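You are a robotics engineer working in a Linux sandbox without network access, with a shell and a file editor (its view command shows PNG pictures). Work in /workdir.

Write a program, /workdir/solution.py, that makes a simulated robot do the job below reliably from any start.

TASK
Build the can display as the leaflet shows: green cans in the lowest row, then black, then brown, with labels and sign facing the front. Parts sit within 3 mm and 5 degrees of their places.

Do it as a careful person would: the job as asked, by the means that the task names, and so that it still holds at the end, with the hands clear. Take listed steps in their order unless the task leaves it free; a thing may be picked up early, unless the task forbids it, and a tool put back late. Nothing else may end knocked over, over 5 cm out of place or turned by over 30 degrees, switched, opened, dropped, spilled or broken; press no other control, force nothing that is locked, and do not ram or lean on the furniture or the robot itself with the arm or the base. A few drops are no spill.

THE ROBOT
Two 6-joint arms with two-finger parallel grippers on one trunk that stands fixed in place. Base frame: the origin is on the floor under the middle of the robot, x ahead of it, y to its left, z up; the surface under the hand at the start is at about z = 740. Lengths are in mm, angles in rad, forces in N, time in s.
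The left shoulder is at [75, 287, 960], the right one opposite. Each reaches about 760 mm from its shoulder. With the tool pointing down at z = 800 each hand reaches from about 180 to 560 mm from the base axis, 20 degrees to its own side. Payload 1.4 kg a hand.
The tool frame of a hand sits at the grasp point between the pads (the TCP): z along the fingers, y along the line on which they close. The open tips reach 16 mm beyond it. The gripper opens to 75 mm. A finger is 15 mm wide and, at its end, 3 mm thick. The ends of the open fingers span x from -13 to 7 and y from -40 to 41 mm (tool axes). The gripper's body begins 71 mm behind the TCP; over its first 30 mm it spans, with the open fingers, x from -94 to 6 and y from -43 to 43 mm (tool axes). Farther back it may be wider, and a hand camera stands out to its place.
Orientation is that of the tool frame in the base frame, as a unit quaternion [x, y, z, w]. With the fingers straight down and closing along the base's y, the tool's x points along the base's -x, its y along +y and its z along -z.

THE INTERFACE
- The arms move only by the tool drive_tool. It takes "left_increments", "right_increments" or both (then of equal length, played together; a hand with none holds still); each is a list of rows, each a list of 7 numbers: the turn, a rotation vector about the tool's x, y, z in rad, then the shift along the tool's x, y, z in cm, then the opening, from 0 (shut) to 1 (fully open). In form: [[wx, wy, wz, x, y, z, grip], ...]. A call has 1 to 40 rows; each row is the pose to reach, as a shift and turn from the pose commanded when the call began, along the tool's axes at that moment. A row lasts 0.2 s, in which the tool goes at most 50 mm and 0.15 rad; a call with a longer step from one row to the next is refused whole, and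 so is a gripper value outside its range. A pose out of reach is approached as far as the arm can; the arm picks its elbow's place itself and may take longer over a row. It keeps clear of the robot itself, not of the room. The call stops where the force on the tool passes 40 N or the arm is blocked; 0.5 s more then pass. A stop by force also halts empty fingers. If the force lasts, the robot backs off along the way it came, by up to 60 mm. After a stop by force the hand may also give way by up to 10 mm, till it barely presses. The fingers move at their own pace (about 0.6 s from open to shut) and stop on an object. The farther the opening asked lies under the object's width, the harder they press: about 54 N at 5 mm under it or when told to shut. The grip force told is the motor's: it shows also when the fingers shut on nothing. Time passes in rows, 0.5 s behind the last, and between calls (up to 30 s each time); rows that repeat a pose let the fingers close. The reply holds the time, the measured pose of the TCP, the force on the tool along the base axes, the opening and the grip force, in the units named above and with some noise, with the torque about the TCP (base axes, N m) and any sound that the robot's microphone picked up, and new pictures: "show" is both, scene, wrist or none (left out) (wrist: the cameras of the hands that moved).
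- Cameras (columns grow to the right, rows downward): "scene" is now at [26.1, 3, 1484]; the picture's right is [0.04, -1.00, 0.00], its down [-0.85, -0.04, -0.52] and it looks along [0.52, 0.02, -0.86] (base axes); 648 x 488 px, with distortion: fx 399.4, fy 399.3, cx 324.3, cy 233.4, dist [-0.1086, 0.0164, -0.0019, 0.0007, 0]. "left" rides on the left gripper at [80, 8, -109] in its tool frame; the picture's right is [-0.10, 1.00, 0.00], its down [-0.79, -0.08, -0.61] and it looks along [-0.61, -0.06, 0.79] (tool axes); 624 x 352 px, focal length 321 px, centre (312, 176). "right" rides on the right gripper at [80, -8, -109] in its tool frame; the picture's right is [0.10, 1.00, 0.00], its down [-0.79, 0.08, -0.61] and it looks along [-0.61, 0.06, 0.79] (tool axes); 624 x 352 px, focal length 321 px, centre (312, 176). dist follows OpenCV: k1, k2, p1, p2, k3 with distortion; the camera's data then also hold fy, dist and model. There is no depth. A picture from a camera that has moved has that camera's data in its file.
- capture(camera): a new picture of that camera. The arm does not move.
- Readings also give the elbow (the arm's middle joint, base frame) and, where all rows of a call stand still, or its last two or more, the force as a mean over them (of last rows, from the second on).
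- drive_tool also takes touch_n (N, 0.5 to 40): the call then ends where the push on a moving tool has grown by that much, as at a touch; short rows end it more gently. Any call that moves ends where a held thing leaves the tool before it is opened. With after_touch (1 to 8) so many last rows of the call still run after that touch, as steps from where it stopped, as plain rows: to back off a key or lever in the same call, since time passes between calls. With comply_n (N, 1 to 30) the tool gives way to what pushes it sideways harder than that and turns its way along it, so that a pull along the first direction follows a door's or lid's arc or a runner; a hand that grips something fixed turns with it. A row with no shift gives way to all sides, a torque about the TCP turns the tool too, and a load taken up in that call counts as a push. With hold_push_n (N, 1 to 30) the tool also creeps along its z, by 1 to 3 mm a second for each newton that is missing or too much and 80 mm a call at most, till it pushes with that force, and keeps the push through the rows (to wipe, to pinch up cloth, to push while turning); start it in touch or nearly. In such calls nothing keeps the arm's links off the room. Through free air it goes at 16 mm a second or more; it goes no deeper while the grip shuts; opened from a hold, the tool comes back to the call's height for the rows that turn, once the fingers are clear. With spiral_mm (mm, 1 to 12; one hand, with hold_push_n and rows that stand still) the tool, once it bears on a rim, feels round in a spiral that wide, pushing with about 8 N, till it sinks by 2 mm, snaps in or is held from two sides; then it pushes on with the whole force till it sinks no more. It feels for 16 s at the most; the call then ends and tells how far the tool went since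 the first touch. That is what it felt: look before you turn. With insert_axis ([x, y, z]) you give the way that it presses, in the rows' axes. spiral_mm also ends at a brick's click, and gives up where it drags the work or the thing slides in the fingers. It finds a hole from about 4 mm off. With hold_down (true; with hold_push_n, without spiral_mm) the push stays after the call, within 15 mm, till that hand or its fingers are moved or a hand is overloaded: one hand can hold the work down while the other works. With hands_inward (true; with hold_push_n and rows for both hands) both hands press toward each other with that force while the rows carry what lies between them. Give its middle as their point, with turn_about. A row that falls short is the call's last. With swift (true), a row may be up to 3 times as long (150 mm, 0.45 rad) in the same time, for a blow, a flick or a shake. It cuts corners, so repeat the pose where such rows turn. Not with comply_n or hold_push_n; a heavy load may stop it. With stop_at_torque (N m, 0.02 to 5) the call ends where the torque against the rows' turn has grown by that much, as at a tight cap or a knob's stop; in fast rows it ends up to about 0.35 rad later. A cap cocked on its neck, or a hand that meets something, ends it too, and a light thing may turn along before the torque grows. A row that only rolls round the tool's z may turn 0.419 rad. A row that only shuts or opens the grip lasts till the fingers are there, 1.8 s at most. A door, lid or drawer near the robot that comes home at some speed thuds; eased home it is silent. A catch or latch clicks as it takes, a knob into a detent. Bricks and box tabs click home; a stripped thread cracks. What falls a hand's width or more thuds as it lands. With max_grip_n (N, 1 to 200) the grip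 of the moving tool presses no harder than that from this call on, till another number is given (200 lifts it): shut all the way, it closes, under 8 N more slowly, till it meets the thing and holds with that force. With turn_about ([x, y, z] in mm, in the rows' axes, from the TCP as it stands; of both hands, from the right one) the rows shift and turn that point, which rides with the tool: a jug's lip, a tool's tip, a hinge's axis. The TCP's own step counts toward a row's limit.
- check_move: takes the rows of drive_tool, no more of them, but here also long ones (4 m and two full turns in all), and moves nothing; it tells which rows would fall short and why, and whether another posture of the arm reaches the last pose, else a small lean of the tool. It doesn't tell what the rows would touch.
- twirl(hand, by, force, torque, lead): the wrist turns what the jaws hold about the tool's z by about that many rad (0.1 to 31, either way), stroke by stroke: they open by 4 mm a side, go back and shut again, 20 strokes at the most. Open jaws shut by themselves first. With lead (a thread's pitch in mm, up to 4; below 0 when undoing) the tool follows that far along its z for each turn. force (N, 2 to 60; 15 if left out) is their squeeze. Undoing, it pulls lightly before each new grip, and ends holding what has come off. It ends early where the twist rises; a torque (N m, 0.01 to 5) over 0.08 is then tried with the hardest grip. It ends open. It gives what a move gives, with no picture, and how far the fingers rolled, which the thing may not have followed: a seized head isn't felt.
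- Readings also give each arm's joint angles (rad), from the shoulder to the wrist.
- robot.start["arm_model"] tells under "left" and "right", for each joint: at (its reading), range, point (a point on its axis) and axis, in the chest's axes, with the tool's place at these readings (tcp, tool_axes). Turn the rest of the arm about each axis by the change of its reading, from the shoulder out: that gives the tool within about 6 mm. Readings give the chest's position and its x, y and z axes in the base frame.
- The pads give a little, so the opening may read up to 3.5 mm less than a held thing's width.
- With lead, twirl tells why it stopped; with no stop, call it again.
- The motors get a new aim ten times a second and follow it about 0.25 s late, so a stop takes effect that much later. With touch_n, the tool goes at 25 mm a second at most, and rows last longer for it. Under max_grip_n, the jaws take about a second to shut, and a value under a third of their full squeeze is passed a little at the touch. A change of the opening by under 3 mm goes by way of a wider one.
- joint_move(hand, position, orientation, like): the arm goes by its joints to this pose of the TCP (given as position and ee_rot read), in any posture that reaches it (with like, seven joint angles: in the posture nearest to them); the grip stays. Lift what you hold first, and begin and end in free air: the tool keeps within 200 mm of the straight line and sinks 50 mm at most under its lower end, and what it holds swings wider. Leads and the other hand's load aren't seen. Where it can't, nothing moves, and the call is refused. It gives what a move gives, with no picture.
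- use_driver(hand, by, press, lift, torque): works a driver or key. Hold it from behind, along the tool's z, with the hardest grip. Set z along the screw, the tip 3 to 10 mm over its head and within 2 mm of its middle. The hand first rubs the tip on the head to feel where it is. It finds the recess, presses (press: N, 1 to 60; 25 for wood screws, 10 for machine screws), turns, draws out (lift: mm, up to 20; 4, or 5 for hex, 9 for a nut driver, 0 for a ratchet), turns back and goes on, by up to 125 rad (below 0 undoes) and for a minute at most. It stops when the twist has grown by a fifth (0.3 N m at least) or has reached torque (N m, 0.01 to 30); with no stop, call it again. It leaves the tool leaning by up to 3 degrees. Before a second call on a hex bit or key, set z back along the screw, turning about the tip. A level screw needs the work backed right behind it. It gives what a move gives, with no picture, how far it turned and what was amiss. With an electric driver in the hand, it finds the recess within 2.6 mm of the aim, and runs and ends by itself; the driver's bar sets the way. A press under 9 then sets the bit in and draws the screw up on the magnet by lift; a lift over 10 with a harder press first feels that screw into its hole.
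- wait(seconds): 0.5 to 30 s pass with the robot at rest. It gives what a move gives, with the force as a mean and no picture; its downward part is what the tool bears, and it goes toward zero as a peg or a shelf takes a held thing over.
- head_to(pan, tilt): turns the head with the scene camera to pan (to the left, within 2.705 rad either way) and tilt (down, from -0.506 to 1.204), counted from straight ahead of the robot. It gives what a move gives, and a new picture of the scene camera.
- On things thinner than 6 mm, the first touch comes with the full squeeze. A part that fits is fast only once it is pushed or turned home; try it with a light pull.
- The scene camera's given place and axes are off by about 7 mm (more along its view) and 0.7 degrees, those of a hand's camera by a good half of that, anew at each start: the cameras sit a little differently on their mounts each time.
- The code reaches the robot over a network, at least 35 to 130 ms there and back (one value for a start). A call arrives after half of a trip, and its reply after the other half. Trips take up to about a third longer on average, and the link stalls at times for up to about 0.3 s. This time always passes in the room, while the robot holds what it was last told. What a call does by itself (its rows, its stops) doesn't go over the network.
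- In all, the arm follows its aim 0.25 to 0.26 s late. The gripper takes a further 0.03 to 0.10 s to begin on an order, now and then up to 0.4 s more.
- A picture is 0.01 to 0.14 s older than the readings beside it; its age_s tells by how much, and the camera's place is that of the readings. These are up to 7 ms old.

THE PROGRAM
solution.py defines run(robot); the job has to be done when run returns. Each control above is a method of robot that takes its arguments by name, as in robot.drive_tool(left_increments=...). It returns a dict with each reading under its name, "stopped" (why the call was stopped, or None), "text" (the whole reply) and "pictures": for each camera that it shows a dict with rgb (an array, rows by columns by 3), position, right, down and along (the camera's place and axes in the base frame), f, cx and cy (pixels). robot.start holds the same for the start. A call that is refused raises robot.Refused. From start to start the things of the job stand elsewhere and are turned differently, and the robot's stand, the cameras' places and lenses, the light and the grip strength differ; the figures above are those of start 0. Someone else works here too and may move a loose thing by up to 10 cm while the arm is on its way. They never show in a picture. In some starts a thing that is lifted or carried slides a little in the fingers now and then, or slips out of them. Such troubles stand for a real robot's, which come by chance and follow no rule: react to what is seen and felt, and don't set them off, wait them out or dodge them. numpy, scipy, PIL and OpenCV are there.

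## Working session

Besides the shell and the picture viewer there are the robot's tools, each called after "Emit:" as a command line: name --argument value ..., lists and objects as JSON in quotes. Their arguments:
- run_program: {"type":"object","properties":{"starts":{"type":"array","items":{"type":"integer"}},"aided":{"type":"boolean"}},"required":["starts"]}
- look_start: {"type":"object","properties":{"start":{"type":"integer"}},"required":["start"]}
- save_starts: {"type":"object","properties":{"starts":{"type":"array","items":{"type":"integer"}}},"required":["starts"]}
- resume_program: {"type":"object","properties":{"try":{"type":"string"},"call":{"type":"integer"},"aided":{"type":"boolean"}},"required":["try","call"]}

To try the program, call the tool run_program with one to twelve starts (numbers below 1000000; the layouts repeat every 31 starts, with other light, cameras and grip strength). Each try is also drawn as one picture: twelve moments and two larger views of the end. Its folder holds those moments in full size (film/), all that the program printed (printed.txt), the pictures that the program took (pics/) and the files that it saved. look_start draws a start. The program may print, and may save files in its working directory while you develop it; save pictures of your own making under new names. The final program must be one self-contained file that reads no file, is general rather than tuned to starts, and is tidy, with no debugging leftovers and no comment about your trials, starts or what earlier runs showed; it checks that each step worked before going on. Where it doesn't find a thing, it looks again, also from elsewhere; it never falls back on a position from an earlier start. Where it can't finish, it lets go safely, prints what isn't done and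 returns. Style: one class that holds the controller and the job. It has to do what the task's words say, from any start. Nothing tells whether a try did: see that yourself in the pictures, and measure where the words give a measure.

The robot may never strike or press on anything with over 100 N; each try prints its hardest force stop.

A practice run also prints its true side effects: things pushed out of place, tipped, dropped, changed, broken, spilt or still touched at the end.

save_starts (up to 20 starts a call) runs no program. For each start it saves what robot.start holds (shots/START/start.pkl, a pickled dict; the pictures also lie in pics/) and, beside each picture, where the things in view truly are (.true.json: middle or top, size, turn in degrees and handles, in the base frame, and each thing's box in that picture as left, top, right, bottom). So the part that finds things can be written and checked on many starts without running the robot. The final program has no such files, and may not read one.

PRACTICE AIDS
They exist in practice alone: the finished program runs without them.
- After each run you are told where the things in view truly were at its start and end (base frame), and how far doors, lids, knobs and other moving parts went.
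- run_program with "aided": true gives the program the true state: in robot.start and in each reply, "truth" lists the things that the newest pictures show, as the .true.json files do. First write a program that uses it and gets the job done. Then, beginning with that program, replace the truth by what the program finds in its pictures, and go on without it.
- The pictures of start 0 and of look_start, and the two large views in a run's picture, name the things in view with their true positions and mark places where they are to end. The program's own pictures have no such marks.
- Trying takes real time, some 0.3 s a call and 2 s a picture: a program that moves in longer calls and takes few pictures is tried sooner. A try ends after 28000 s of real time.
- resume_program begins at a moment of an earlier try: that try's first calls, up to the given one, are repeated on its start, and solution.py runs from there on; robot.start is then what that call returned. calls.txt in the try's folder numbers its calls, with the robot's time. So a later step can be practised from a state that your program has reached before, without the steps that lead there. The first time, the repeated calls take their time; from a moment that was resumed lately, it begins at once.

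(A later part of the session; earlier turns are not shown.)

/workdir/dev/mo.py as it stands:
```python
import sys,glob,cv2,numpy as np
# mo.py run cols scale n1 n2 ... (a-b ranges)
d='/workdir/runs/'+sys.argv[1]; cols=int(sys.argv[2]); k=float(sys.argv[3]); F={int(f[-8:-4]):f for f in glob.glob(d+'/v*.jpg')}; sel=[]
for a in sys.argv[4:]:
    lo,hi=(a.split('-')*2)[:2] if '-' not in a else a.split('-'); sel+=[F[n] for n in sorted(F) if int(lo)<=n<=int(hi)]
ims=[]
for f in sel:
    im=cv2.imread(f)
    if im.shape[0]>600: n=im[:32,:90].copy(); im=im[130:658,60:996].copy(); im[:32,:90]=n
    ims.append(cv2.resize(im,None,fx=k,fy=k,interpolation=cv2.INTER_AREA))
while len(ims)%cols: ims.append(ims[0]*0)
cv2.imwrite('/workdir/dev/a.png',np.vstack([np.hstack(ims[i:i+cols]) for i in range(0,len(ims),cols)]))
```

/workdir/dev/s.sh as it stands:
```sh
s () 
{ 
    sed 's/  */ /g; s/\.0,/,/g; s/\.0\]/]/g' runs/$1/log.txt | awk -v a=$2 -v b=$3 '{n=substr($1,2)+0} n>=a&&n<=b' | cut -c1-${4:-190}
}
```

```bash
cd /workdir; . dev/s.sh; s 039_start54 296 391 175 | grep -v "post" | head -50; python3 dev/mo.py 039_start54 2 0.8 380-391 | tail -1; ls runs/039_start54/v03[789]* | tr '\n' ' ' | sed 's/runs.039_start54.v0//g'
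```

```text
[303 583s] lined 8 [-0.5 0.7 0.2] [-0.2 -0. 0.6] [429, 40, 890] -93.0 9 z[858, 922]
[308 589s] lined 3 [-0.7 0.4 -0.1] [-1. 0.3 -0.4] [428, 40, 890] -94.0 9 z[858, 922]
[310 594s] look left 11 seen; side4*0.31/1.00/10 can9:0.60/1.00/1
[311 594s] work False (5.3 1.5 4.7|0 -1 -1) [426, 36, 879] -94.0 1 z[851, 907]
[317 606s] lined 2 [-1.1 0.3 -0.1] [-0.6 0.7 0.4] [428, 41, 890] -93.0 9 z[857, 922]
[319 606s] lined 0 [-1.2 0.3 -0.1] [-1.4 0.7 0.5] [428, 41, 890] -93.0 9 z[857, 922]
[322 613s] work False (3.7 2.4 4.8|1 -1 -0) [427, 37, 879] -94.0 1 z[851, 907]
[330 627s] lined 4 [-0.6 0.3 -0.1] [-0.4 0.6 -0.4] [428, 40, 891] -94.0 10 z[858, 923]
[333 630s] lined 1 [-0.1 0.5 -0. ] [-1.2 0.3 -0.8] [428, 39, 891] -93.0 9 z[858, 923]
[336 636s] work False (4.4 1.4 5.0|1 -1 0) [427, 37, 879] -92.0 1 z[850, 907]
[341 645s] lined 1 [ 1.3 -0.4 0.2] [-0.1 0.3 -0.3] [428, 39, 886] -94.0 9 z[854, 918]
[343 645s] lined 0 [ 0.7 -0.5 0.1] [-0.7 0.2 -0.3] [428, 39, 886] -94.0 9 z[854, 918]
[346 652s] miss can9 3.3 3.9 0.3 [3.3 0.5 3. ] [-2.1 -0.5 -0.3] [428, 37, 879] -93.0 1 z[850, 908]
[346 652s] work False (3.3 0.4 3.2|-2 -1 -0) [428, 37, 879] -93.0 1 z[850, 908]
[358 677s] lined 6 [0.8 0. 0.1] [ 0.5 -0.4 -0.4] [425, 40, 889] -93.0 8 z[857, 921]
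[360 677s] lined 0 [ 0.3 -0.1 0. ] [ 0.6 -0.6 0.6] [425, 40, 889] -93.0 8 z[857, 921]
[363 684s] miss can9 1.8 0.5 0.1 [-1.7 -0.4 0.2] [ 0.7 0. -0.1] [425, 42, 874] -93.0 0 z[846, 902]
[363 684s] work True (-1.7 -0.5 0.1|1 0 -0) [425, 42, 874] -93.0 0 z[846, 902]
[365 689s] let go can9 est [435.9 41.6 845.9] yaw -92.4 tilt 0.7 TRUE [425, 40, 874] -93.0 0 z[846, 902]
[367 689s] miss can9 1.4 1.2 1.0 [-0.8 -1.1 1. ] [ 0.4 0.3 -1. ] [425, 40, 874] -93.0 0 z[846, 902]
[367 689s] STEP brown can 2 of the top row
[368 689s] look scene 5 seen; can14*0.16/1.00/0 can13*0.23/0.07/20 can11*0.11/1.00/5 side4*0.50/1.00/4
[371 702s] reach right can11 est [ 533.4 -439.9 740. ] yaw -123.5 tilt 0.0 TRUE [521, -437, 768] -125.0 0 z[740, 796] grasp 57 [ 0. 0. 38.] tilt 30
[377 714s] shut 51.9 off [1.4 0.4 1.4] [-0.2 0.2 -0.3]
[380 718s] look right 2 seen; can11*0.75/0.00/3
[380 718s] insert brown can 2 of the top row
[385 735s] lined 1 [ 0.5 -0. 0.1] [-0.1 0.3 0.3] [425, -42, 887] -93.0 9 z[855, 919]
[388 739s] lined 1 [-0.3 0.4 -0.1] [-0.3 0.6 0.3] [425, -41, 887] -93.0 9 z[856, 919]
[390 744s] look left 11 seen; sign6*0.42/1.00/1 side4*0.15/1.00/3 can11:0.85/1.00/2
[391 744s] work False (3.0 4.0 5.0|1 -1 -1) [426, -42, 879] -93.0 1 z[850, 908]
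371.jpg 374.jpg 380.jpg 383.jpg 384.jpg 386.jpg 387.jpg 390.jpg 391.jpg 394.jpg 395.jpg 
```

View /workdir/dev/a.png

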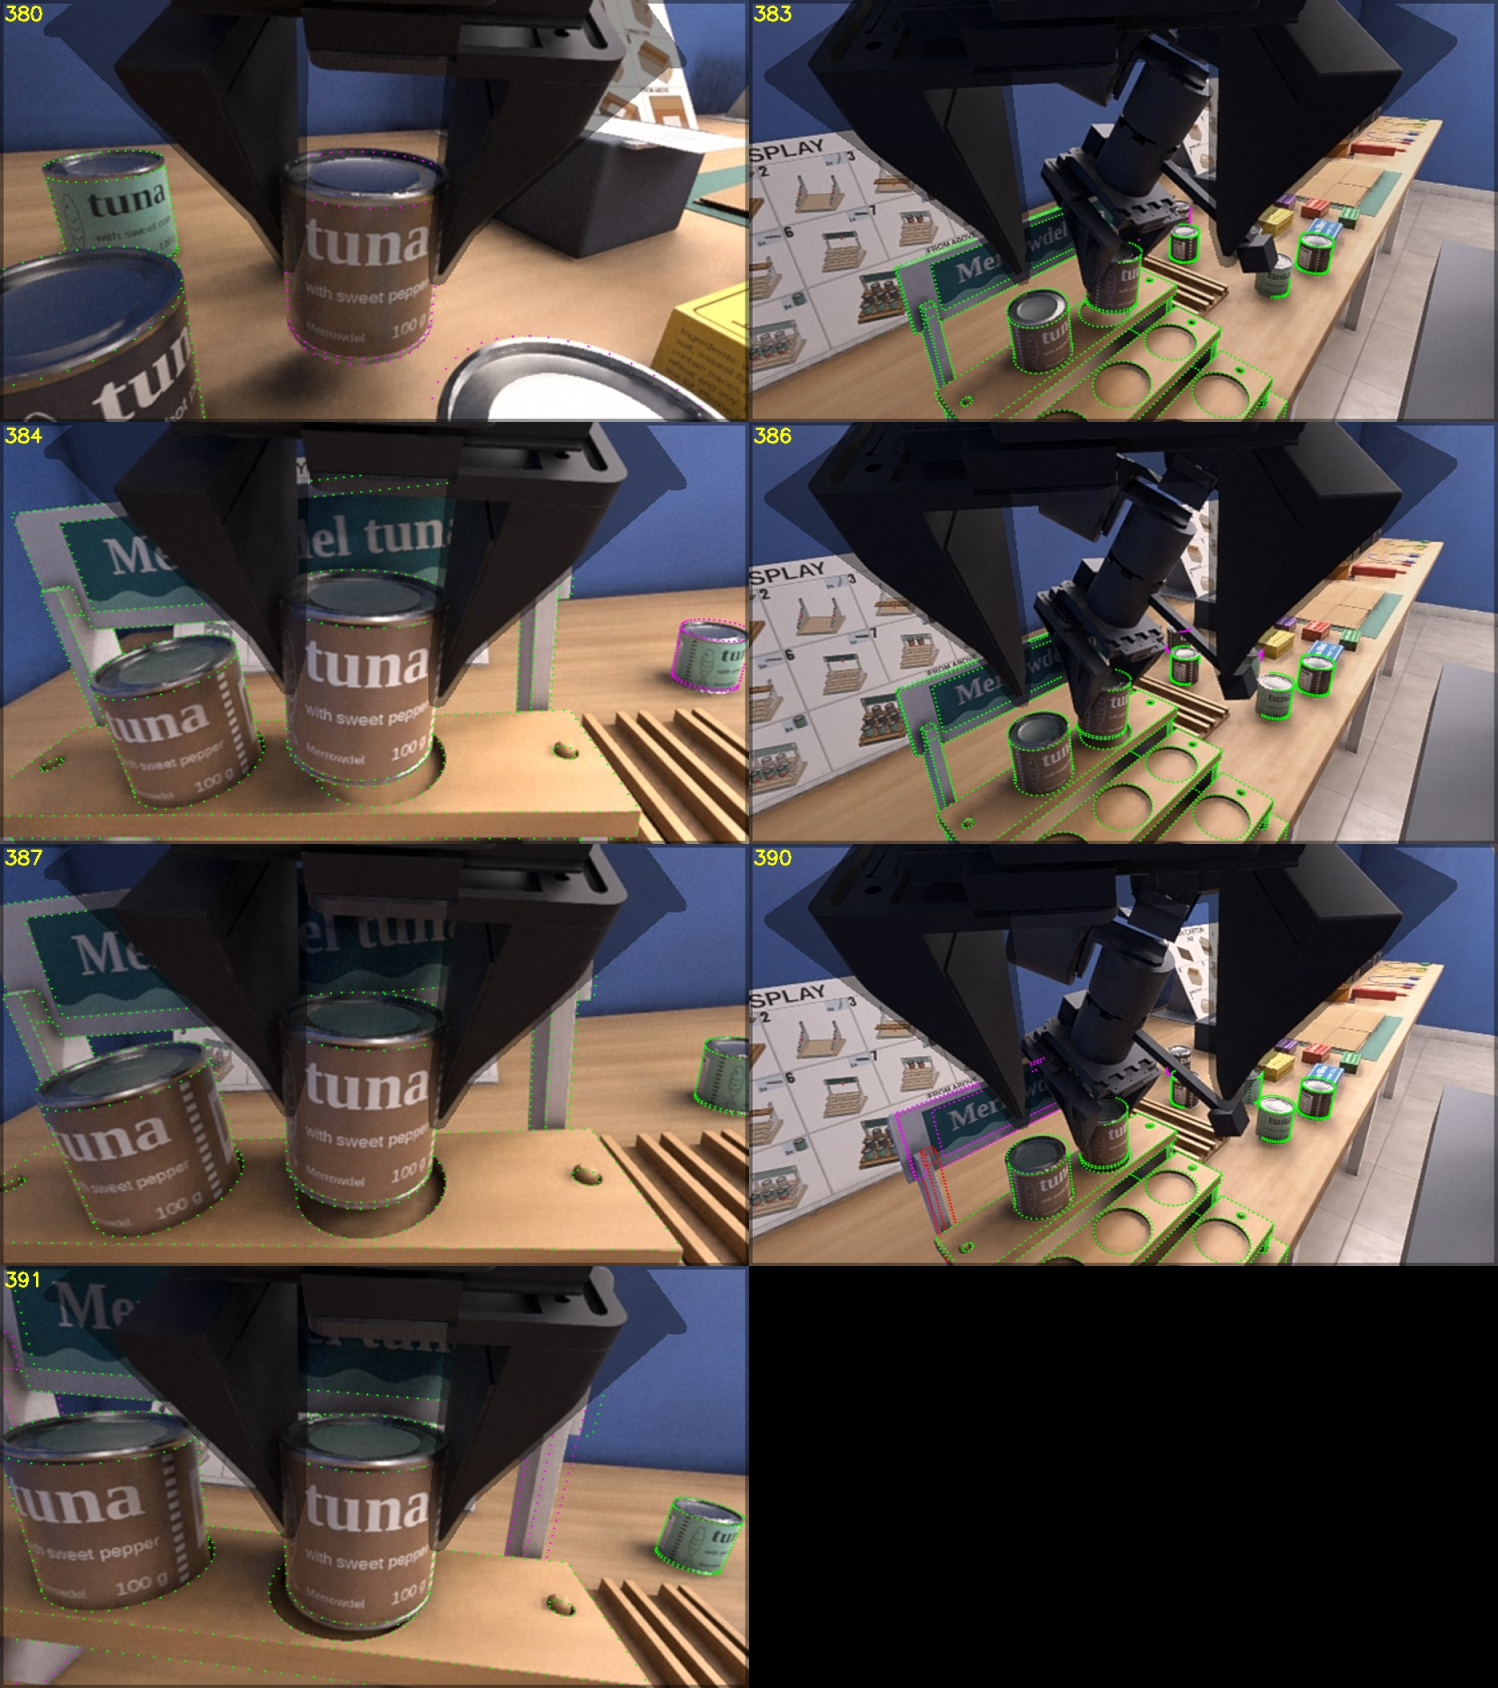

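```bash
cd /workdir; ls; wc src/*.py; cat src/h_job.py
```

```text
__pycache__
dev
pics
runs
shots
solution.py
src
src_bak1
src_bak2
src_bak3
src_bak4
src_bak5
start0
   109    453   3068 src/a_geo.py
   115    903   6037 src/b_arm.py
   215   1392  10290 src/c_shapes.py
   108    976   6437 src/c_work.py
   244   1799  13515 src/d_vision.py
    96    743   5406 src/d_words.py
   461   2740  24964 src/e_est.py
   303   2095  17914 src/f_move.py
   176   1266  10882 src/g_plan.py
   567   3062  28787 src/h_job.py
     4      3     52 src/z_run.py
  2398  15432 127352 total

    # ---- finding the parts

    def overview(self):
        """Finds the room and the parts from the head. Tells whether the base and its sides are among them."""
        for pan, tilt in ((0.0, 1.02), (-0.35, 1.0), (0.35, 1.0), (0.0, 1.02)):
            self.turn_head(pan, tilt)
            view = self.overhead()
            self.discover(view)
            if pan == 0 and len(self.of_kind('base', 'side')) == 3:
                self.map_room(view)
                self.base, = self.of_kind('base')
                for place in self.places:
                    place.parent = self.base
                self.backdrop = self.look(self.head).image
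                return True
        return False

    def survey(self, hand, *kinds):
        """Looks at parts through a hand's camera, which also calibrates the arm. Tells whether all are found."""
        self.forget_strays()
        found = self.known(*kinds)
        points = self.points_of(found) if found else np.array([(450.0, 330 * hand.side, TABLE)])
        self.park(self.other(hand))
        if len(found) < sum(STOCK[kind] for kind in kinds):
            self.discover(self.peek(hand, points + self.random.normal(0, (90, 90, 0))) or self.look(self.head))
            return False
        self.peek(hand, points, count=2)
        for part in found:
            if part.shape.marks is not None and (hand is self.left or part is not self.base):
                self.find_front(part)
        return True

    def forget_strays(self):
        """Takes cans and shelves for lost once they have twice not been where they should."""
        for part in self.loose('can', 'long row', 'short row'):
            part.lost = part.misses >= 2

    def turn_head(self, pan, tilt):
        self.take_readings(self.robot.head_to(pan=pan, tilt=tilt))
        self.loosen(self.head, spread(1.0, 0.2))

    def map_room(self, view):
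        """Notes the table's edges, the wall, the leaflet, the other goods and the panels' rest."""
        room, camera = self.room, self.where(view)
        room.parent, room.pose = Record(parent=None, pose=view.pose, slot=view.slot), inverse(camera)
        room.front, room.left, leaflet = find_room(view, camera)
        goods = min([self.where(can)[Y, 3] for can in self.of_kind('can')], default=-470.0)
        room.solids = solids_of([((-400, room.left + 10, 0), (1200, 1200, 2000)),
                                 ((150, -1000, 0), (900, goods - 46, TABLE + 28)),
                                 ((150, -1000, 0), (900, goods - 85, TABLE + 110))], shift())
        if leaflet is not None:
            room.solids += solids_of([((0, -LEAFLET_HALF, 0), (160, LEAFLET_HALF, LEAFLET_HEIGHT))], leaflet)
        panels = self.of_kind('side', 'sign')
        middle = min((self.where(side) for side in self.of_kind('side')), key=lambda t: t[Y, 3])
        room.rest = solids_of([((-90, -60, 0), (90, 60, 20))], flat(*middle[:2, 3], yaw_of(middle)))
        for panel in panels:
            panel.home = self.where(panel)
            self.loosen(panel, spread((15, 1, 0), (0, 0, 0.5)))

    def points_of(self, parts):
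        return np.vstack([apply(self.where(part), part.shape.hull[::3]) for part in parts])

    def find_front(self, part):
        """Looks at a part from one side and the other till its print has told which way it faces."""
        for attempt in range(6):
            if abs(part.top) > SURE_OF_TOP and (part.front > SURE_OF_FRONT or self.overturned(part)):
                return
            t = self.where(part) @ spin(Z, np.pi * (attempt % 2))
            hand = self.hands[(attempt // 2 + int(t[Y, 3] - 200 * t[Y, Y] < 0)) % 2]
            self.park(self.other(hand))
            if part.shape.round:
                self.peek(hand, self.points_of([part]), unit(self.where(part)[:3, 3] - hand.arm.root) * (-1, -1, 0))
            else:
                self.peek(hand, apply(t, part.shape.marks), -t[:3, Y])

    def overturned(self, part):
        return part.top < 0 or tilt_of(self.where(part)) > TOPPLED

    def refind(self, view, part, reach):
        """Looks for a part that stands elsewhere than it did, within so many mm. Tells whether it was found."""
        near = self.where(part)[:2, 3]
        low, high = np.maximum(near - reach, (150, -650)), np.minimum(near + reach, (820, 650))
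        for fit in self.search(view, part.shape, REST_FLOOR if part.shape.pale else TABLE, low, high, 1, part):
            if fit.share > (0.68 if part.fallen else 0.58):
                gap = yaw_of(self.where(part)) - yaw_of(fit.place)
                turn = spin(Z, (gap - wrap(gap, np.pi)) * part.shape.symmetric)
                self.put(part, None, fit.place @ turn, self.standing_doubt(part.shape, 5, 3))
                self.take_up(part)
                fit = self.fit_part(view, part)
                if fit and fit.good:
                    self.take_fit(view, part, fit)
                    self.read_print(view, part)
                return True
        return False

    def take_up(self, part):
        """Keeps track again of a part that has moved, and trusts less what was read on it."""
        part.lost, part.misses, part.label = False, 0, 0 * part.label
        part.front *= 0.3 * part.shape.symmetric
        part.tones = [(green, brown, 0.3 * worth) for green, brown, worth in part.tones]

    def lose(self, part):
        """Takes a part to have fallen, any way up."""
        part.lost = part.fallen = True
        part.front, part.top = 0.0, 0.1 if part.shape.round else FREE

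    def check_room(self):
        """Looks from the head for loose parts that have fallen or that someone has moved."""
        for part in self.parts:
            if part.lost:
                self.locate(part)
        view = self.look(self.head)
        missed = [self.parts[number] for number in view.missed if self.parts[number].parent is None]
        for part in [part for part in missed if not self.refind(view, part, 130) and part.misses > 1]:
            self.locate(part)
        return view

    def overhead(self):
        """The head's view with both arms out of the way."""
        for hand in self.hands:
            self.park(hand)
        return self.look(self.head)

    def close_up(self, part, t):
        """The nearer hand's view of the room that a part takes at t, if it can get one."""
        hand = self.left if t[Y, 3] > 0 else self.right
        self.park(self.other(hand))
        return self.peek(hand, apply(t, part.shape.hull[::3]))

    def locate(self, part):
        """Makes sure where a part is, looking from one place after another and ever farther round."""
        for attempt in range(2 * part.lost if part.fallen else 6):
            view = self.close_up(part, self.where(part)) if attempt % 3 else self.overhead()
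            if view and (part.number in view.seen or self.refind(view, part, 130 if attempt < 3 else 700)):
                return
        if part is self.base or not self.recover(part):
            raise RuntimeError(f'a {part.shape.kind} is not to be found')

    def recover(self, part):
        """Looks for a part that may have fallen: the head gives hints, and a hand looks closer at each."""
        self.lose(part)
        overhead, last, hints, best = self.overhead(), self.where(part), [], (0.58, None)
        for t in self.fallen_poses([overhead], part, last, 250 if part.shape.round else 130):
            if all(norm(apply(t - other, part.shape.middle)) > 50 for other, _ in hints):
                hints.append((t, 50))
        for hint, reach in hints[:3] + [(shift(*self.random.normal(0, (50, 50, 0))) @ last, 130)]:
            close = self.close_up(part, hint)
            if close:
                best = max(best, self.find_fallen(overhead, close, part, hint, reach), key=lambda entry: entry[0])
                part.pose = last
            if best[0] > 0.75:
                break
        if best[1] is not None:
            self.suppose(part, best[1])
            self.take_up(part)
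            self.close_up(part, best[1])
        return not part.lost

    # ---- handling one part

    def reach_for(self, hand, part, grasp):
        """Brings the open fingers round a part, guided by the hand's camera, and shuts them on it."""
        grasps, planned = GRASPS[part.shape.kind], self.where(part)
        tool = grasps.tools[grasp]
        self.park(self.other(hand))
        self.set_grip(hand, grasps.openings[grasp])
        self.travel(hand, backed(planned @ tool))
        for _ in range(2):
            view = self.look(hand)
            if part.number not in view.seen and not self.refind(view, part, 130):
                self.locate(part)
                raise RuntimeError(f'a {part.shape.kind} was not where it had been')
            moved = offset(planned @ tool, self.where(part) @ tool)
            if norm(moved[:3]) > 30 or norm(moved[3:]) > 12 * RAD:
                raise RuntimeError(f'a {part.shape.kind} was not as it had been')
            above = backed(self.where(part) @ tool)
            if norm(offset(self.where(hand), above)[:3]) < 5:
                break
            self.glide(hand, [above])
            self.line_up(hand, above, shift(), PINCH_WEIGHTS)
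        self.glide(hand, [backed(self.where(part) @ tool, 19)], 12)
        if part is self.base:
            self.enter_slot(hand, tool)
        deeper = 6 if part.shape.pale and grasps.widths[grasp] > 15 else min(self.setbacks, 3)
        self.glide(hand, [shift(z=-deeper) @ self.where(part) @ tool], 6, free=False)
        self.drive(hand, [hand.aim] * 3, [0.0] * 3)
        hand.width = hand.opening
        if not -5 < hand.opening - grasps.widths[grasp] < 3.5:
            self.set_grip(hand, grasps.openings[grasp])
            self.glide(hand, [backed(self.where(hand))], 12)
            self.loosen(part, self.standing_doubt(part.shape, 5, 4))
            raise RuntimeError(f'the fingers shut to {hand.width:.0f} mm, not on the {part.shape.kind}')

    def enter_slot(self, hand, pinch):
        """Lowers the tip of one finger into a slot of the base."""
        rim = shift(z=PINCH_DEPTH) @ pinch @ shift(y=self.random.uniform(-1, 1) * min(0.5 * self.setbacks, 1.8))
        for _ in range(2):
            self.look(hand)
            touch, sink = self.line_up(hand, self.where(self.base) @ rim, shift(z=TIP), PINCH_WEIGHTS, 6)
        self.follow(hand, [touch, touch + 5 * sink], free=False)

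    def pick(self, hand, part, grasp, lift=LIFT):
        self.reach_for(hand, part, grasp)
        tool, meant = self.relation(part, hand)[0], GRASPS[part.shape.kind].tools[grasp]
        across = unit(tool[:3, Y] * (1, 1, 0)) if part.shape.round and abs(meant[Z, Y]) < 0.5 else meant[:3, Y]
        centring = (meant - tool)[:3, 3] @ across * EY, np.cross(tool[:3, Y], across) @ tool[:3, :3]
        self.put(part, hand, inverse(tool @ nudge(np.concatenate(centring))), spread(0.6, 0.7))
        hand.held, part.label = part, 0.3 * part.label
        if self.in_groove(part):
            part.home = self.relation(self.room, part)[0]
        self.rise(hand, lift)
        self.watch(hand)

    def in_groove(self, part):
        t = self.relation(self.room, part)[0]
        return part.shape.pale and abs(offset(part.home, t)[Y]) < 20 and tilt_of(t) < 15 * RAD

    def rise(self, hand, height):
        """Lifts the hand straight up, and again if what it holds has kept it back."""
        goal = shift(z=height) @ self.where(hand)
        for _ in range(4):
            self.glide(hand, [goal], 6)
            if self.where(hand)[Z, 3] > goal[Z, 3] - 4:
                break

    def check_hold(self, hand):
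        if hand.held is not None and hand.opening < hand.width - 3:
            self.attach(hand.held, None)
            self.lose(hand.held)
            hand.held = None
            self.set_grip(hand, min(hand.width + 10, FULL_OPENING))
        if hand.held is None:
            raise RuntimeError(f'a part slipped out of the {hand.name} hand')

    def watch(self, hand, *cameras):
        """Checks that a part is still in the fingers and sees how it sits there, first through these cameras."""
        self.check_hold(hand)
        part = hand.held
        for mm, degrees in ((1.0, 1.2), (7.0, 10.0)):
            slip = adjoint(inverse(part.pose)) * spread((mm, 0.1, mm), (degrees / 10, degrees, degrees / 10))
            self.covariance[np.ix_(part.slot, part.slot)] += slip @ slip.T
            views = [self.look(camera) for camera in (*cameras, hand)]
            shares = [share for view in views for other, share in view.odd if other is part]
            if part.number not in views[0].missed and any([part.number in view.seen for view in views] + [max(shares, default=0) > 0.7]):
                break

    def let_go(self, hand):
        """Opens the fingers and draws the hand back."""
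        part = hand.held
        self.attach(part, None)
        self.loosen(part, spread(2.0, 2.0))
        hand.held, part.label = None, 0.1 * part.label
        self.set_grip(hand, min(hand.width + (13 if part.shape.round else 22), FULL_OPENING))
        self.glide(hand, [backed(self.where(hand))], 12)

    def set_down(self, hand, spot):
        part = hand.held
        self.travel(hand, shift(z=LIFT) @ spot @ inverse(part.pose))
        self.watch(hand)
        self.glide(hand, [shift(z=z) @ spot @ inverse(part.pose) for z in (6, -2)], 5, free=False)
        self.let_go(hand)
        if tilt_of(spot) < TOPPLED:
            self.lay_flat(part, 0.3)
        self.look(hand)

    def shunt(self, part, spot):
        """Takes a part to another spot on the table."""
        cost, hand, grasp, _ = self.plan(part, [spot], for_good=False)
        if np.isinf(cost):
            raise RuntimeError(f'a {part.shape.kind} cannot be moved aside')
        sliding = self.in_groove(part)
        self.pick(hand, part, grasp, 2.0 if sliding else LIFT)
        if sliding:
            self.glide(hand, [shift(z=z) @ spot @ inverse(part.pose) for z in (2, -1)], free=False)
            self.let_go(hand)
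            self.look(hand)
        else:
            self.set_down(hand, spot)

    def miss(self, part, place):
        """How far a part's underside is beside and above its place (mm), and how far it faces aside (degrees)."""
        t = inverse(place.pose) @ self.relation(place.parent, part)[0]
        feet = part.shape.hull[part.shape.hull[:, Z] < 0.5]
        off = apply(t @ spin(Z, -yaw_of(t)) if part.shape.round else t, feet) - feet
        return norm(off[:, :2]).max(), off[:, Z].max(), abs(yaw_of(t)) / RAD

    def tools_at(self, hand, place, poses):
        """The poses of the tool that put the held part at these poses, seen from a place."""
        return self.where(place.parent) @ place.pose @ poses @ inverse(hand.held.pose)

    def work_in(self, hand, place, stray):
        """One try at the way into a place, watched by the other hand. Tells whether the part went home."""
        part, way, other = hand.held, WAYS_IN[place.kind], self.other(hand)
        for _ in range(2):
            self.watch(hand, other)
            toe = part.pose @ shift(*way.toe)
            touch, sink = self.line_up(hand, self.tools_at(hand, place, stray @ way.touch), toe, way.weights, way.hover)
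        for phase in way.phases:
            stops = self.joints_for(hand, self.tools_at(hand, place, phase.poses))[0]
            pushes = phase.pushes @ (self.where(place.parent) @ place.pose)[:3, :3].T
            if phase is way.phases[0]:
                stops, pushes = np.vstack([[touch + way.dive * sink] * 2, stops[1:]]), np.vstack([NONE, pushes])
            self.press(hand, stops, pushes, apply(part.pose, way.toe))
            self.loosen(self.base, spread((0.2, 0.2, 0), (0, 0, 0.05)))
            self.watch(hand, other)
            if apply(inverse(place.pose) @ self.relation(place.parent, part)[0], way.toe)[Z] > phase.under:
                return False
        beside, above, _ = self.miss(part, place)
        return beside < 5 and above < way.phases[-1].under

    def insert(self, hand, place):
        """Works the held part into its place, and tries again while it does not go home."""
        over, posted = over_place(place.kind), False
        for attempt in range(TRIES):
            try:
                if attempt:
                    self.rise(hand, max((self.tools_at(hand, place, over) - self.where(hand))[Z, 3], 0))
                if posted:
                    self.glide(hand, [self.tools_at(hand, place, over)])
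                else:
                    self.park(self.other(hand))
                    self.travel(hand, self.tools_at(hand, place, over))
                    self.take_post(self.other(hand), hand.held)
                posted = attempt % 4 < 3
                if self.work_in(hand, place, shift(*self.random.normal(0, min(0.2 * attempt, 1.2), 2))):
                    return
            except RuntimeError as setback:
                print('Setback:', setback)
                posted = False
                self.check_hold(hand)
        raise RuntimeError(f'the {place.name} did not go in')

    # ---- the job

    def drag(self, hand, grasp, way):
        """Slides the pinched base along a way, watching how it turns in the fingers.

        The soft arm is asked for the table's friction and for what it falls behind on top.
        """
        base = self.base
        pinch, poses = self.relation(base, hand)[0], np.array([self.where(base), *way])
        steps = np.array([(*(b - a)[:2, 3], wrap(yaw_of(b) - yaw_of(a)) * BASE_GYRATION) for a, b in zip(poses, poses[1:])])
        poses, rub = poses[1:], -BASE_DRAG * unit(steps)
        forces = rub * (1, 1, 0)
        moments = rub * EZ * BASE_GYRATION + np.cross((poses - poses @ pinch)[:, :3, 3], forces) * EZ
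        slip, behind = shift(), np.zeros(6)
        self.attach(base, hand)
        try:
            for first in [*range(0, len(way), 3), len(way) - 1]:
                rows = slice(first, first + 3)
                path = self.joints_for(hand, poses[rows] @ slip @ pinch)[0]
                self.drive(hand, self.aims_for(hand, path, np.c_[forces, moments][rows]) + behind)
                behind = np.clip(behind + 0.5 * (path[-1] - self.true_joints(hand)), -0.2, 0.2)
                play = adjoint(shift(*pinch[:3, 3])) * spread((0.5, 2, 1), (1, 1, 3))
                self.covariance[np.ix_(base.slot, base.slot)] += play @ play.T
                seen = base.number in self.look(hand).seen
                self.lay_flat(base, 0.7)
                t = self.relation(base, hand)[0] @ inverse(pinch)
                slip = flat(*t[:2, 3], yaw_of(t), 0)
                astray = norm(self.where(base)[:3, 3] - poses[rows][-1, :3, 3])
                if not seen or astray > 25 or abs(yaw_of(slip)) > 16 * RAD or hand.opening < hand.width - 3:
                    break
        finally:
            self.attach(base, None)
            self.set_grip(hand, GRASPS['base'].openings[grasp])
            self.glide(hand, [shift(z=HOVER) @ self.where(hand)], 12)
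            t = self.where(base)
            self.put(base, None, flat(*t[:2, 3], yaw_of(t)), self.standing_doubt(base.shape, 6, 2.5))
        self.look(hand)

    def lay_flat(self, part, within):
        t = self.where(part)
        self.pin(None, part, flat(*t[:2, 3], yaw_of(t)), spread((FREE, FREE, within), (within, within, FREE)))

    def set_base(self):
        """One step towards a base that stands near and faces the robot. Tells whether it does."""
        if self.base.number not in self.check_room().seen:
            self.locate(self.base)
        options = []
        for margin, penalty in ((24, 0), (14, 0.8), (7, 3), (2, 6)):
            ways, end = self.base_ways(margin)
            if end is None:
                raise RuntimeError('there is no room for the base')
            miss = offset(end, self.where(self.base))
            if abs(miss[X]) < 25 and abs(miss[Y]) < 17 and abs(miss[5]) < 2.5 * RAD:
                return True
            for way in ways:
                grown = self.base.shape.boxes + np.outer((-1, 1), (0.7 * margin,) * 3)
                zone = [solid for t in way[::-1] for solid in solids_of(grown, t)]
                options.append((len(self.in_zone(zone)) + len(way) / 25 + penalty, way, zone))
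        for _, way, zone in sorted(options, key=lambda option: option[0]):
            moves = self.plan_clearing(zone + self.solids([self.base]))
            if moves is None:
                continue
            for part, spot in moves:
                self.shunt(part, spot)
            hand, grasp, count = self.plan_stroke(way)
            if count:
                self.reach_for(hand, self.base, grasp)
                self.drag(hand, grasp, way[:count])
                return False
        raise RuntimeError('the base cannot be turned')

    def fill(self, place):
        """One step towards a filled place. Tells whether it is filled."""
        self.check_room()
        parts = [part for part in self.loose(place.kind) if place.colour is None or self.colour_of(part) == place.colour]
        if not parts:
            raise RuntimeError(f'no part is left for the {place.name}')
        goal = self.where(self.base) @ place.pose
        goals = [goal, goal @ spin(Z, np.pi)] if place.kind.endswith('row') else [goal]
        parts.sort(key=lambda part: (not part.fallen, norm(self.where(part)[:3, 3] - goal[:3, 3])))
        if place.kind == 'side' or parts[0].fallen or norm(self.where(parts[0])[:3, 3] - goal[:3, 3]) < 35:
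            parts = parts[:1]
        for part in parts if place.kind in ('sign', 'can') else ():
            self.find_front(part)
        if place.kind == 'can' and self.overturned(parts[0]):
            self.stand_up(parts[0])
            return False
        plans = [(*self.plan(part, goals, for_good=True), part) for part in parts]
        cost, hand, grasp, end, part = min(plans, key=lambda plan: plan[0])
        if cost > GOOD_PLAN:
            spots = [(*self.find_spot(other, self.display_zone(), goals), other) for other in parts]
            detour, spot, other = min(spots, key=lambda entry: entry[0])
            if detour < 2 * cost - GOOD_PLAN:
                self.shunt(other, spot)
                return False
        if np.isinf(cost):
            self.make_way(parts)
            return False
        self.pick(hand, part, grasp)
        self.turn_belief(part, inverse(end) @ goal)
        self.insert(hand, place)
        self.let_go(hand)
        return self.accept(part, place, hand)

    def stand_up(self, can):
        """One step towards a fallen can that stands on its foot. If need be it is laid down more handily first."""
        for lying in (can.top < 0, can.top >= 0):
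            spot = self.find_spot(can, self.display_zone(), lying=lying)[1]
            if spot is not None:
                return self.shunt(can, spot)
        self.make_way([can])

    def display_zone(self):
        return solids_of([((-160, -200, 0), (160, 140, 200))], self.where(self.base))

    def make_way(self, parts):
        """Moves aside what keeps the hand from one of these parts."""
        for part in parts:
            zone = self.zone_for(part)
            for other in self.in_zone(zone) if zone else ():
                spot = None if other is part else self.find_spot(other, zone + self.display_zone())[1]
                if spot is not None:
                    return self.shunt(other, spot)
        raise RuntimeError(f'no {parts[0].shape.kind} is within reach')

    def accept(self, part, place, hand):
        """Takes a part to be in its place if the cameras show that it is."""
        seen = self.look(self.other(hand)).seen + self.look(hand).seen
        for attempt in range(3):
            if attempt:
                self.loosen(part, spread(1.5, 2.0) * attempt)
                view = self.peek(hand, self.points_of([part]))
                seen = view.seen if view else []
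            if part.number in seen and self.sits(part, place):
                place.part, part.place = part, place
                self.attach(part, self.base)
                play = spread((0.6, 0.6, 0.4), (0.4, 0.4, FREE if part.shape.round else 0.3))
                self.pin(self.base, part, place.pose, play)
                return True
        return False

    def sits(self, part, place, spare=0.0):
        beside, above, turn = self.miss(part, place)
        right = place.colour is None or (self.colour_of(part) == place.colour and part.top > 0)
        return right and beside < 3.5 + spare and above < 3.0 + spare / 2 and turn < 3.2 + spare

    def inspect(self):
        """Looks over the sign and the cans, which the rest carries, and gives up those that are not right."""
        doubted = [place for place in self.places if place.kind in ('sign', 'can')]
        for hand in (*self.hands, *self.hands):
            for place in doubted:
                self.loosen(place.part, spread(1.0, 1.0))
            self.park(self.other(hand))
            points = self.points_of([place.part for place in doubted])
            views = [self.peek(hand, points, -self.where(self.base)[:3, Y]) for _ in range(2)]
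            seen = [number for view in views if view for number in view.seen]
            doubted = [place for place in doubted if place.part.number not in seen or not self.sits(place.part, place, 1.0)]
            if not doubted:
                return True
        for place in doubted:
            part, place.part = place.part, None
            self.attach(part, None)
            self.loosen(part, spread(2.0, 1.5))
            part.place = None
        return False

    def free_hands(self):
        """Sets down what a hand still holds, where it can be taken again."""
        for hand in self.hands:
            part = hand.held
            if part is None:
                continue
            self.watch(hand)
            self.rise(hand, LIFT)
            if part.shape.pale and hand.width < 15:
                self.insert(hand, Record(name='panel', kind='side', parent=self.room, pose=part.home))
                self.let_go(hand)
                continue
            self.park(self.other(hand))
            spots = self.free_spots(part, self.display_zone())
            spots = spots[self.joints_for(hand, spots @ inverse(part.pose))[1] > 0.1][:300]
            if not len(spots):
                raise RuntimeError(f'there is no room to set a {part.shape.kind} down')
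            above = self.joints_for(hand, shift(z=LIFT) @ spots @ inverse(part.pose))[0]
            self.set_down(hand, spots[self.clearance(hand, above, self.obstacles()).argmax()])

    def stand_down(self, hand):
        """Lowers what a hand holds till it rests on something, lets go and takes the hand out of the way."""
        if hand.held is not None:
            hull = apply(self.where(hand.held), hand.held.shape.hull) - np.arange(400)[:, None, None] * EZ
            gaps = np.minimum(distances(hull, self.obstacles()), hull[..., Z] - TABLE).min(axis=1)
            self.glide(hand, [shift(z=-np.argmax(gaps < 0)) @ self.where(hand)], 5, free=False)
            self.let_go(hand)
        self.park(hand)
        return True

    def persist(self, step, *arguments):
        """Repeats a step of the job till it tells that it is done."""
        self.setbacks, self.shyness = 0, 0.0
        for _ in range(ATTEMPTS):
            try:
                if step != self.stand_down:
                    self.free_hands()
                if step(*arguments):
                    return
                self.setbacks = 0
            except (RuntimeError, self.robot.Refused) as setback:
                print('Setback:', setback)
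                self.setbacks += 1
        raise TimeoutError

    def explore(self):
        self.persist(self.overview)
        for hand, *kinds in ((self.right, 'base'), (self.right, 'side', 'sign'), (self.right, 'can'),
                             (self.left, 'long row', 'short row'), (self.left, 'base')):
            self.persist(self.survey, hand, *kinds)

    def complete(self):
        """Fills the empty places in the leaflet's order. Tells whether the display is right then."""
        for place in self.places:
            if place.part is None:
                self.persist(self.fill, place)
        return self.inspect()

    def build(self):
        with suppress(TimeoutError):
            self.explore()
            self.persist(self.set_base)
            self.persist(self.complete)
        for hand in sorted(self.hands, key=lambda hand: hand.held is None):
            with suppress(TimeoutError):
                self.persist(self.stand_down, hand)
        missing = [place.name for place in self.places if place.part is None]
        print('Not done: ' + ', '.join(missing) if missing else 'The display is built.')
```

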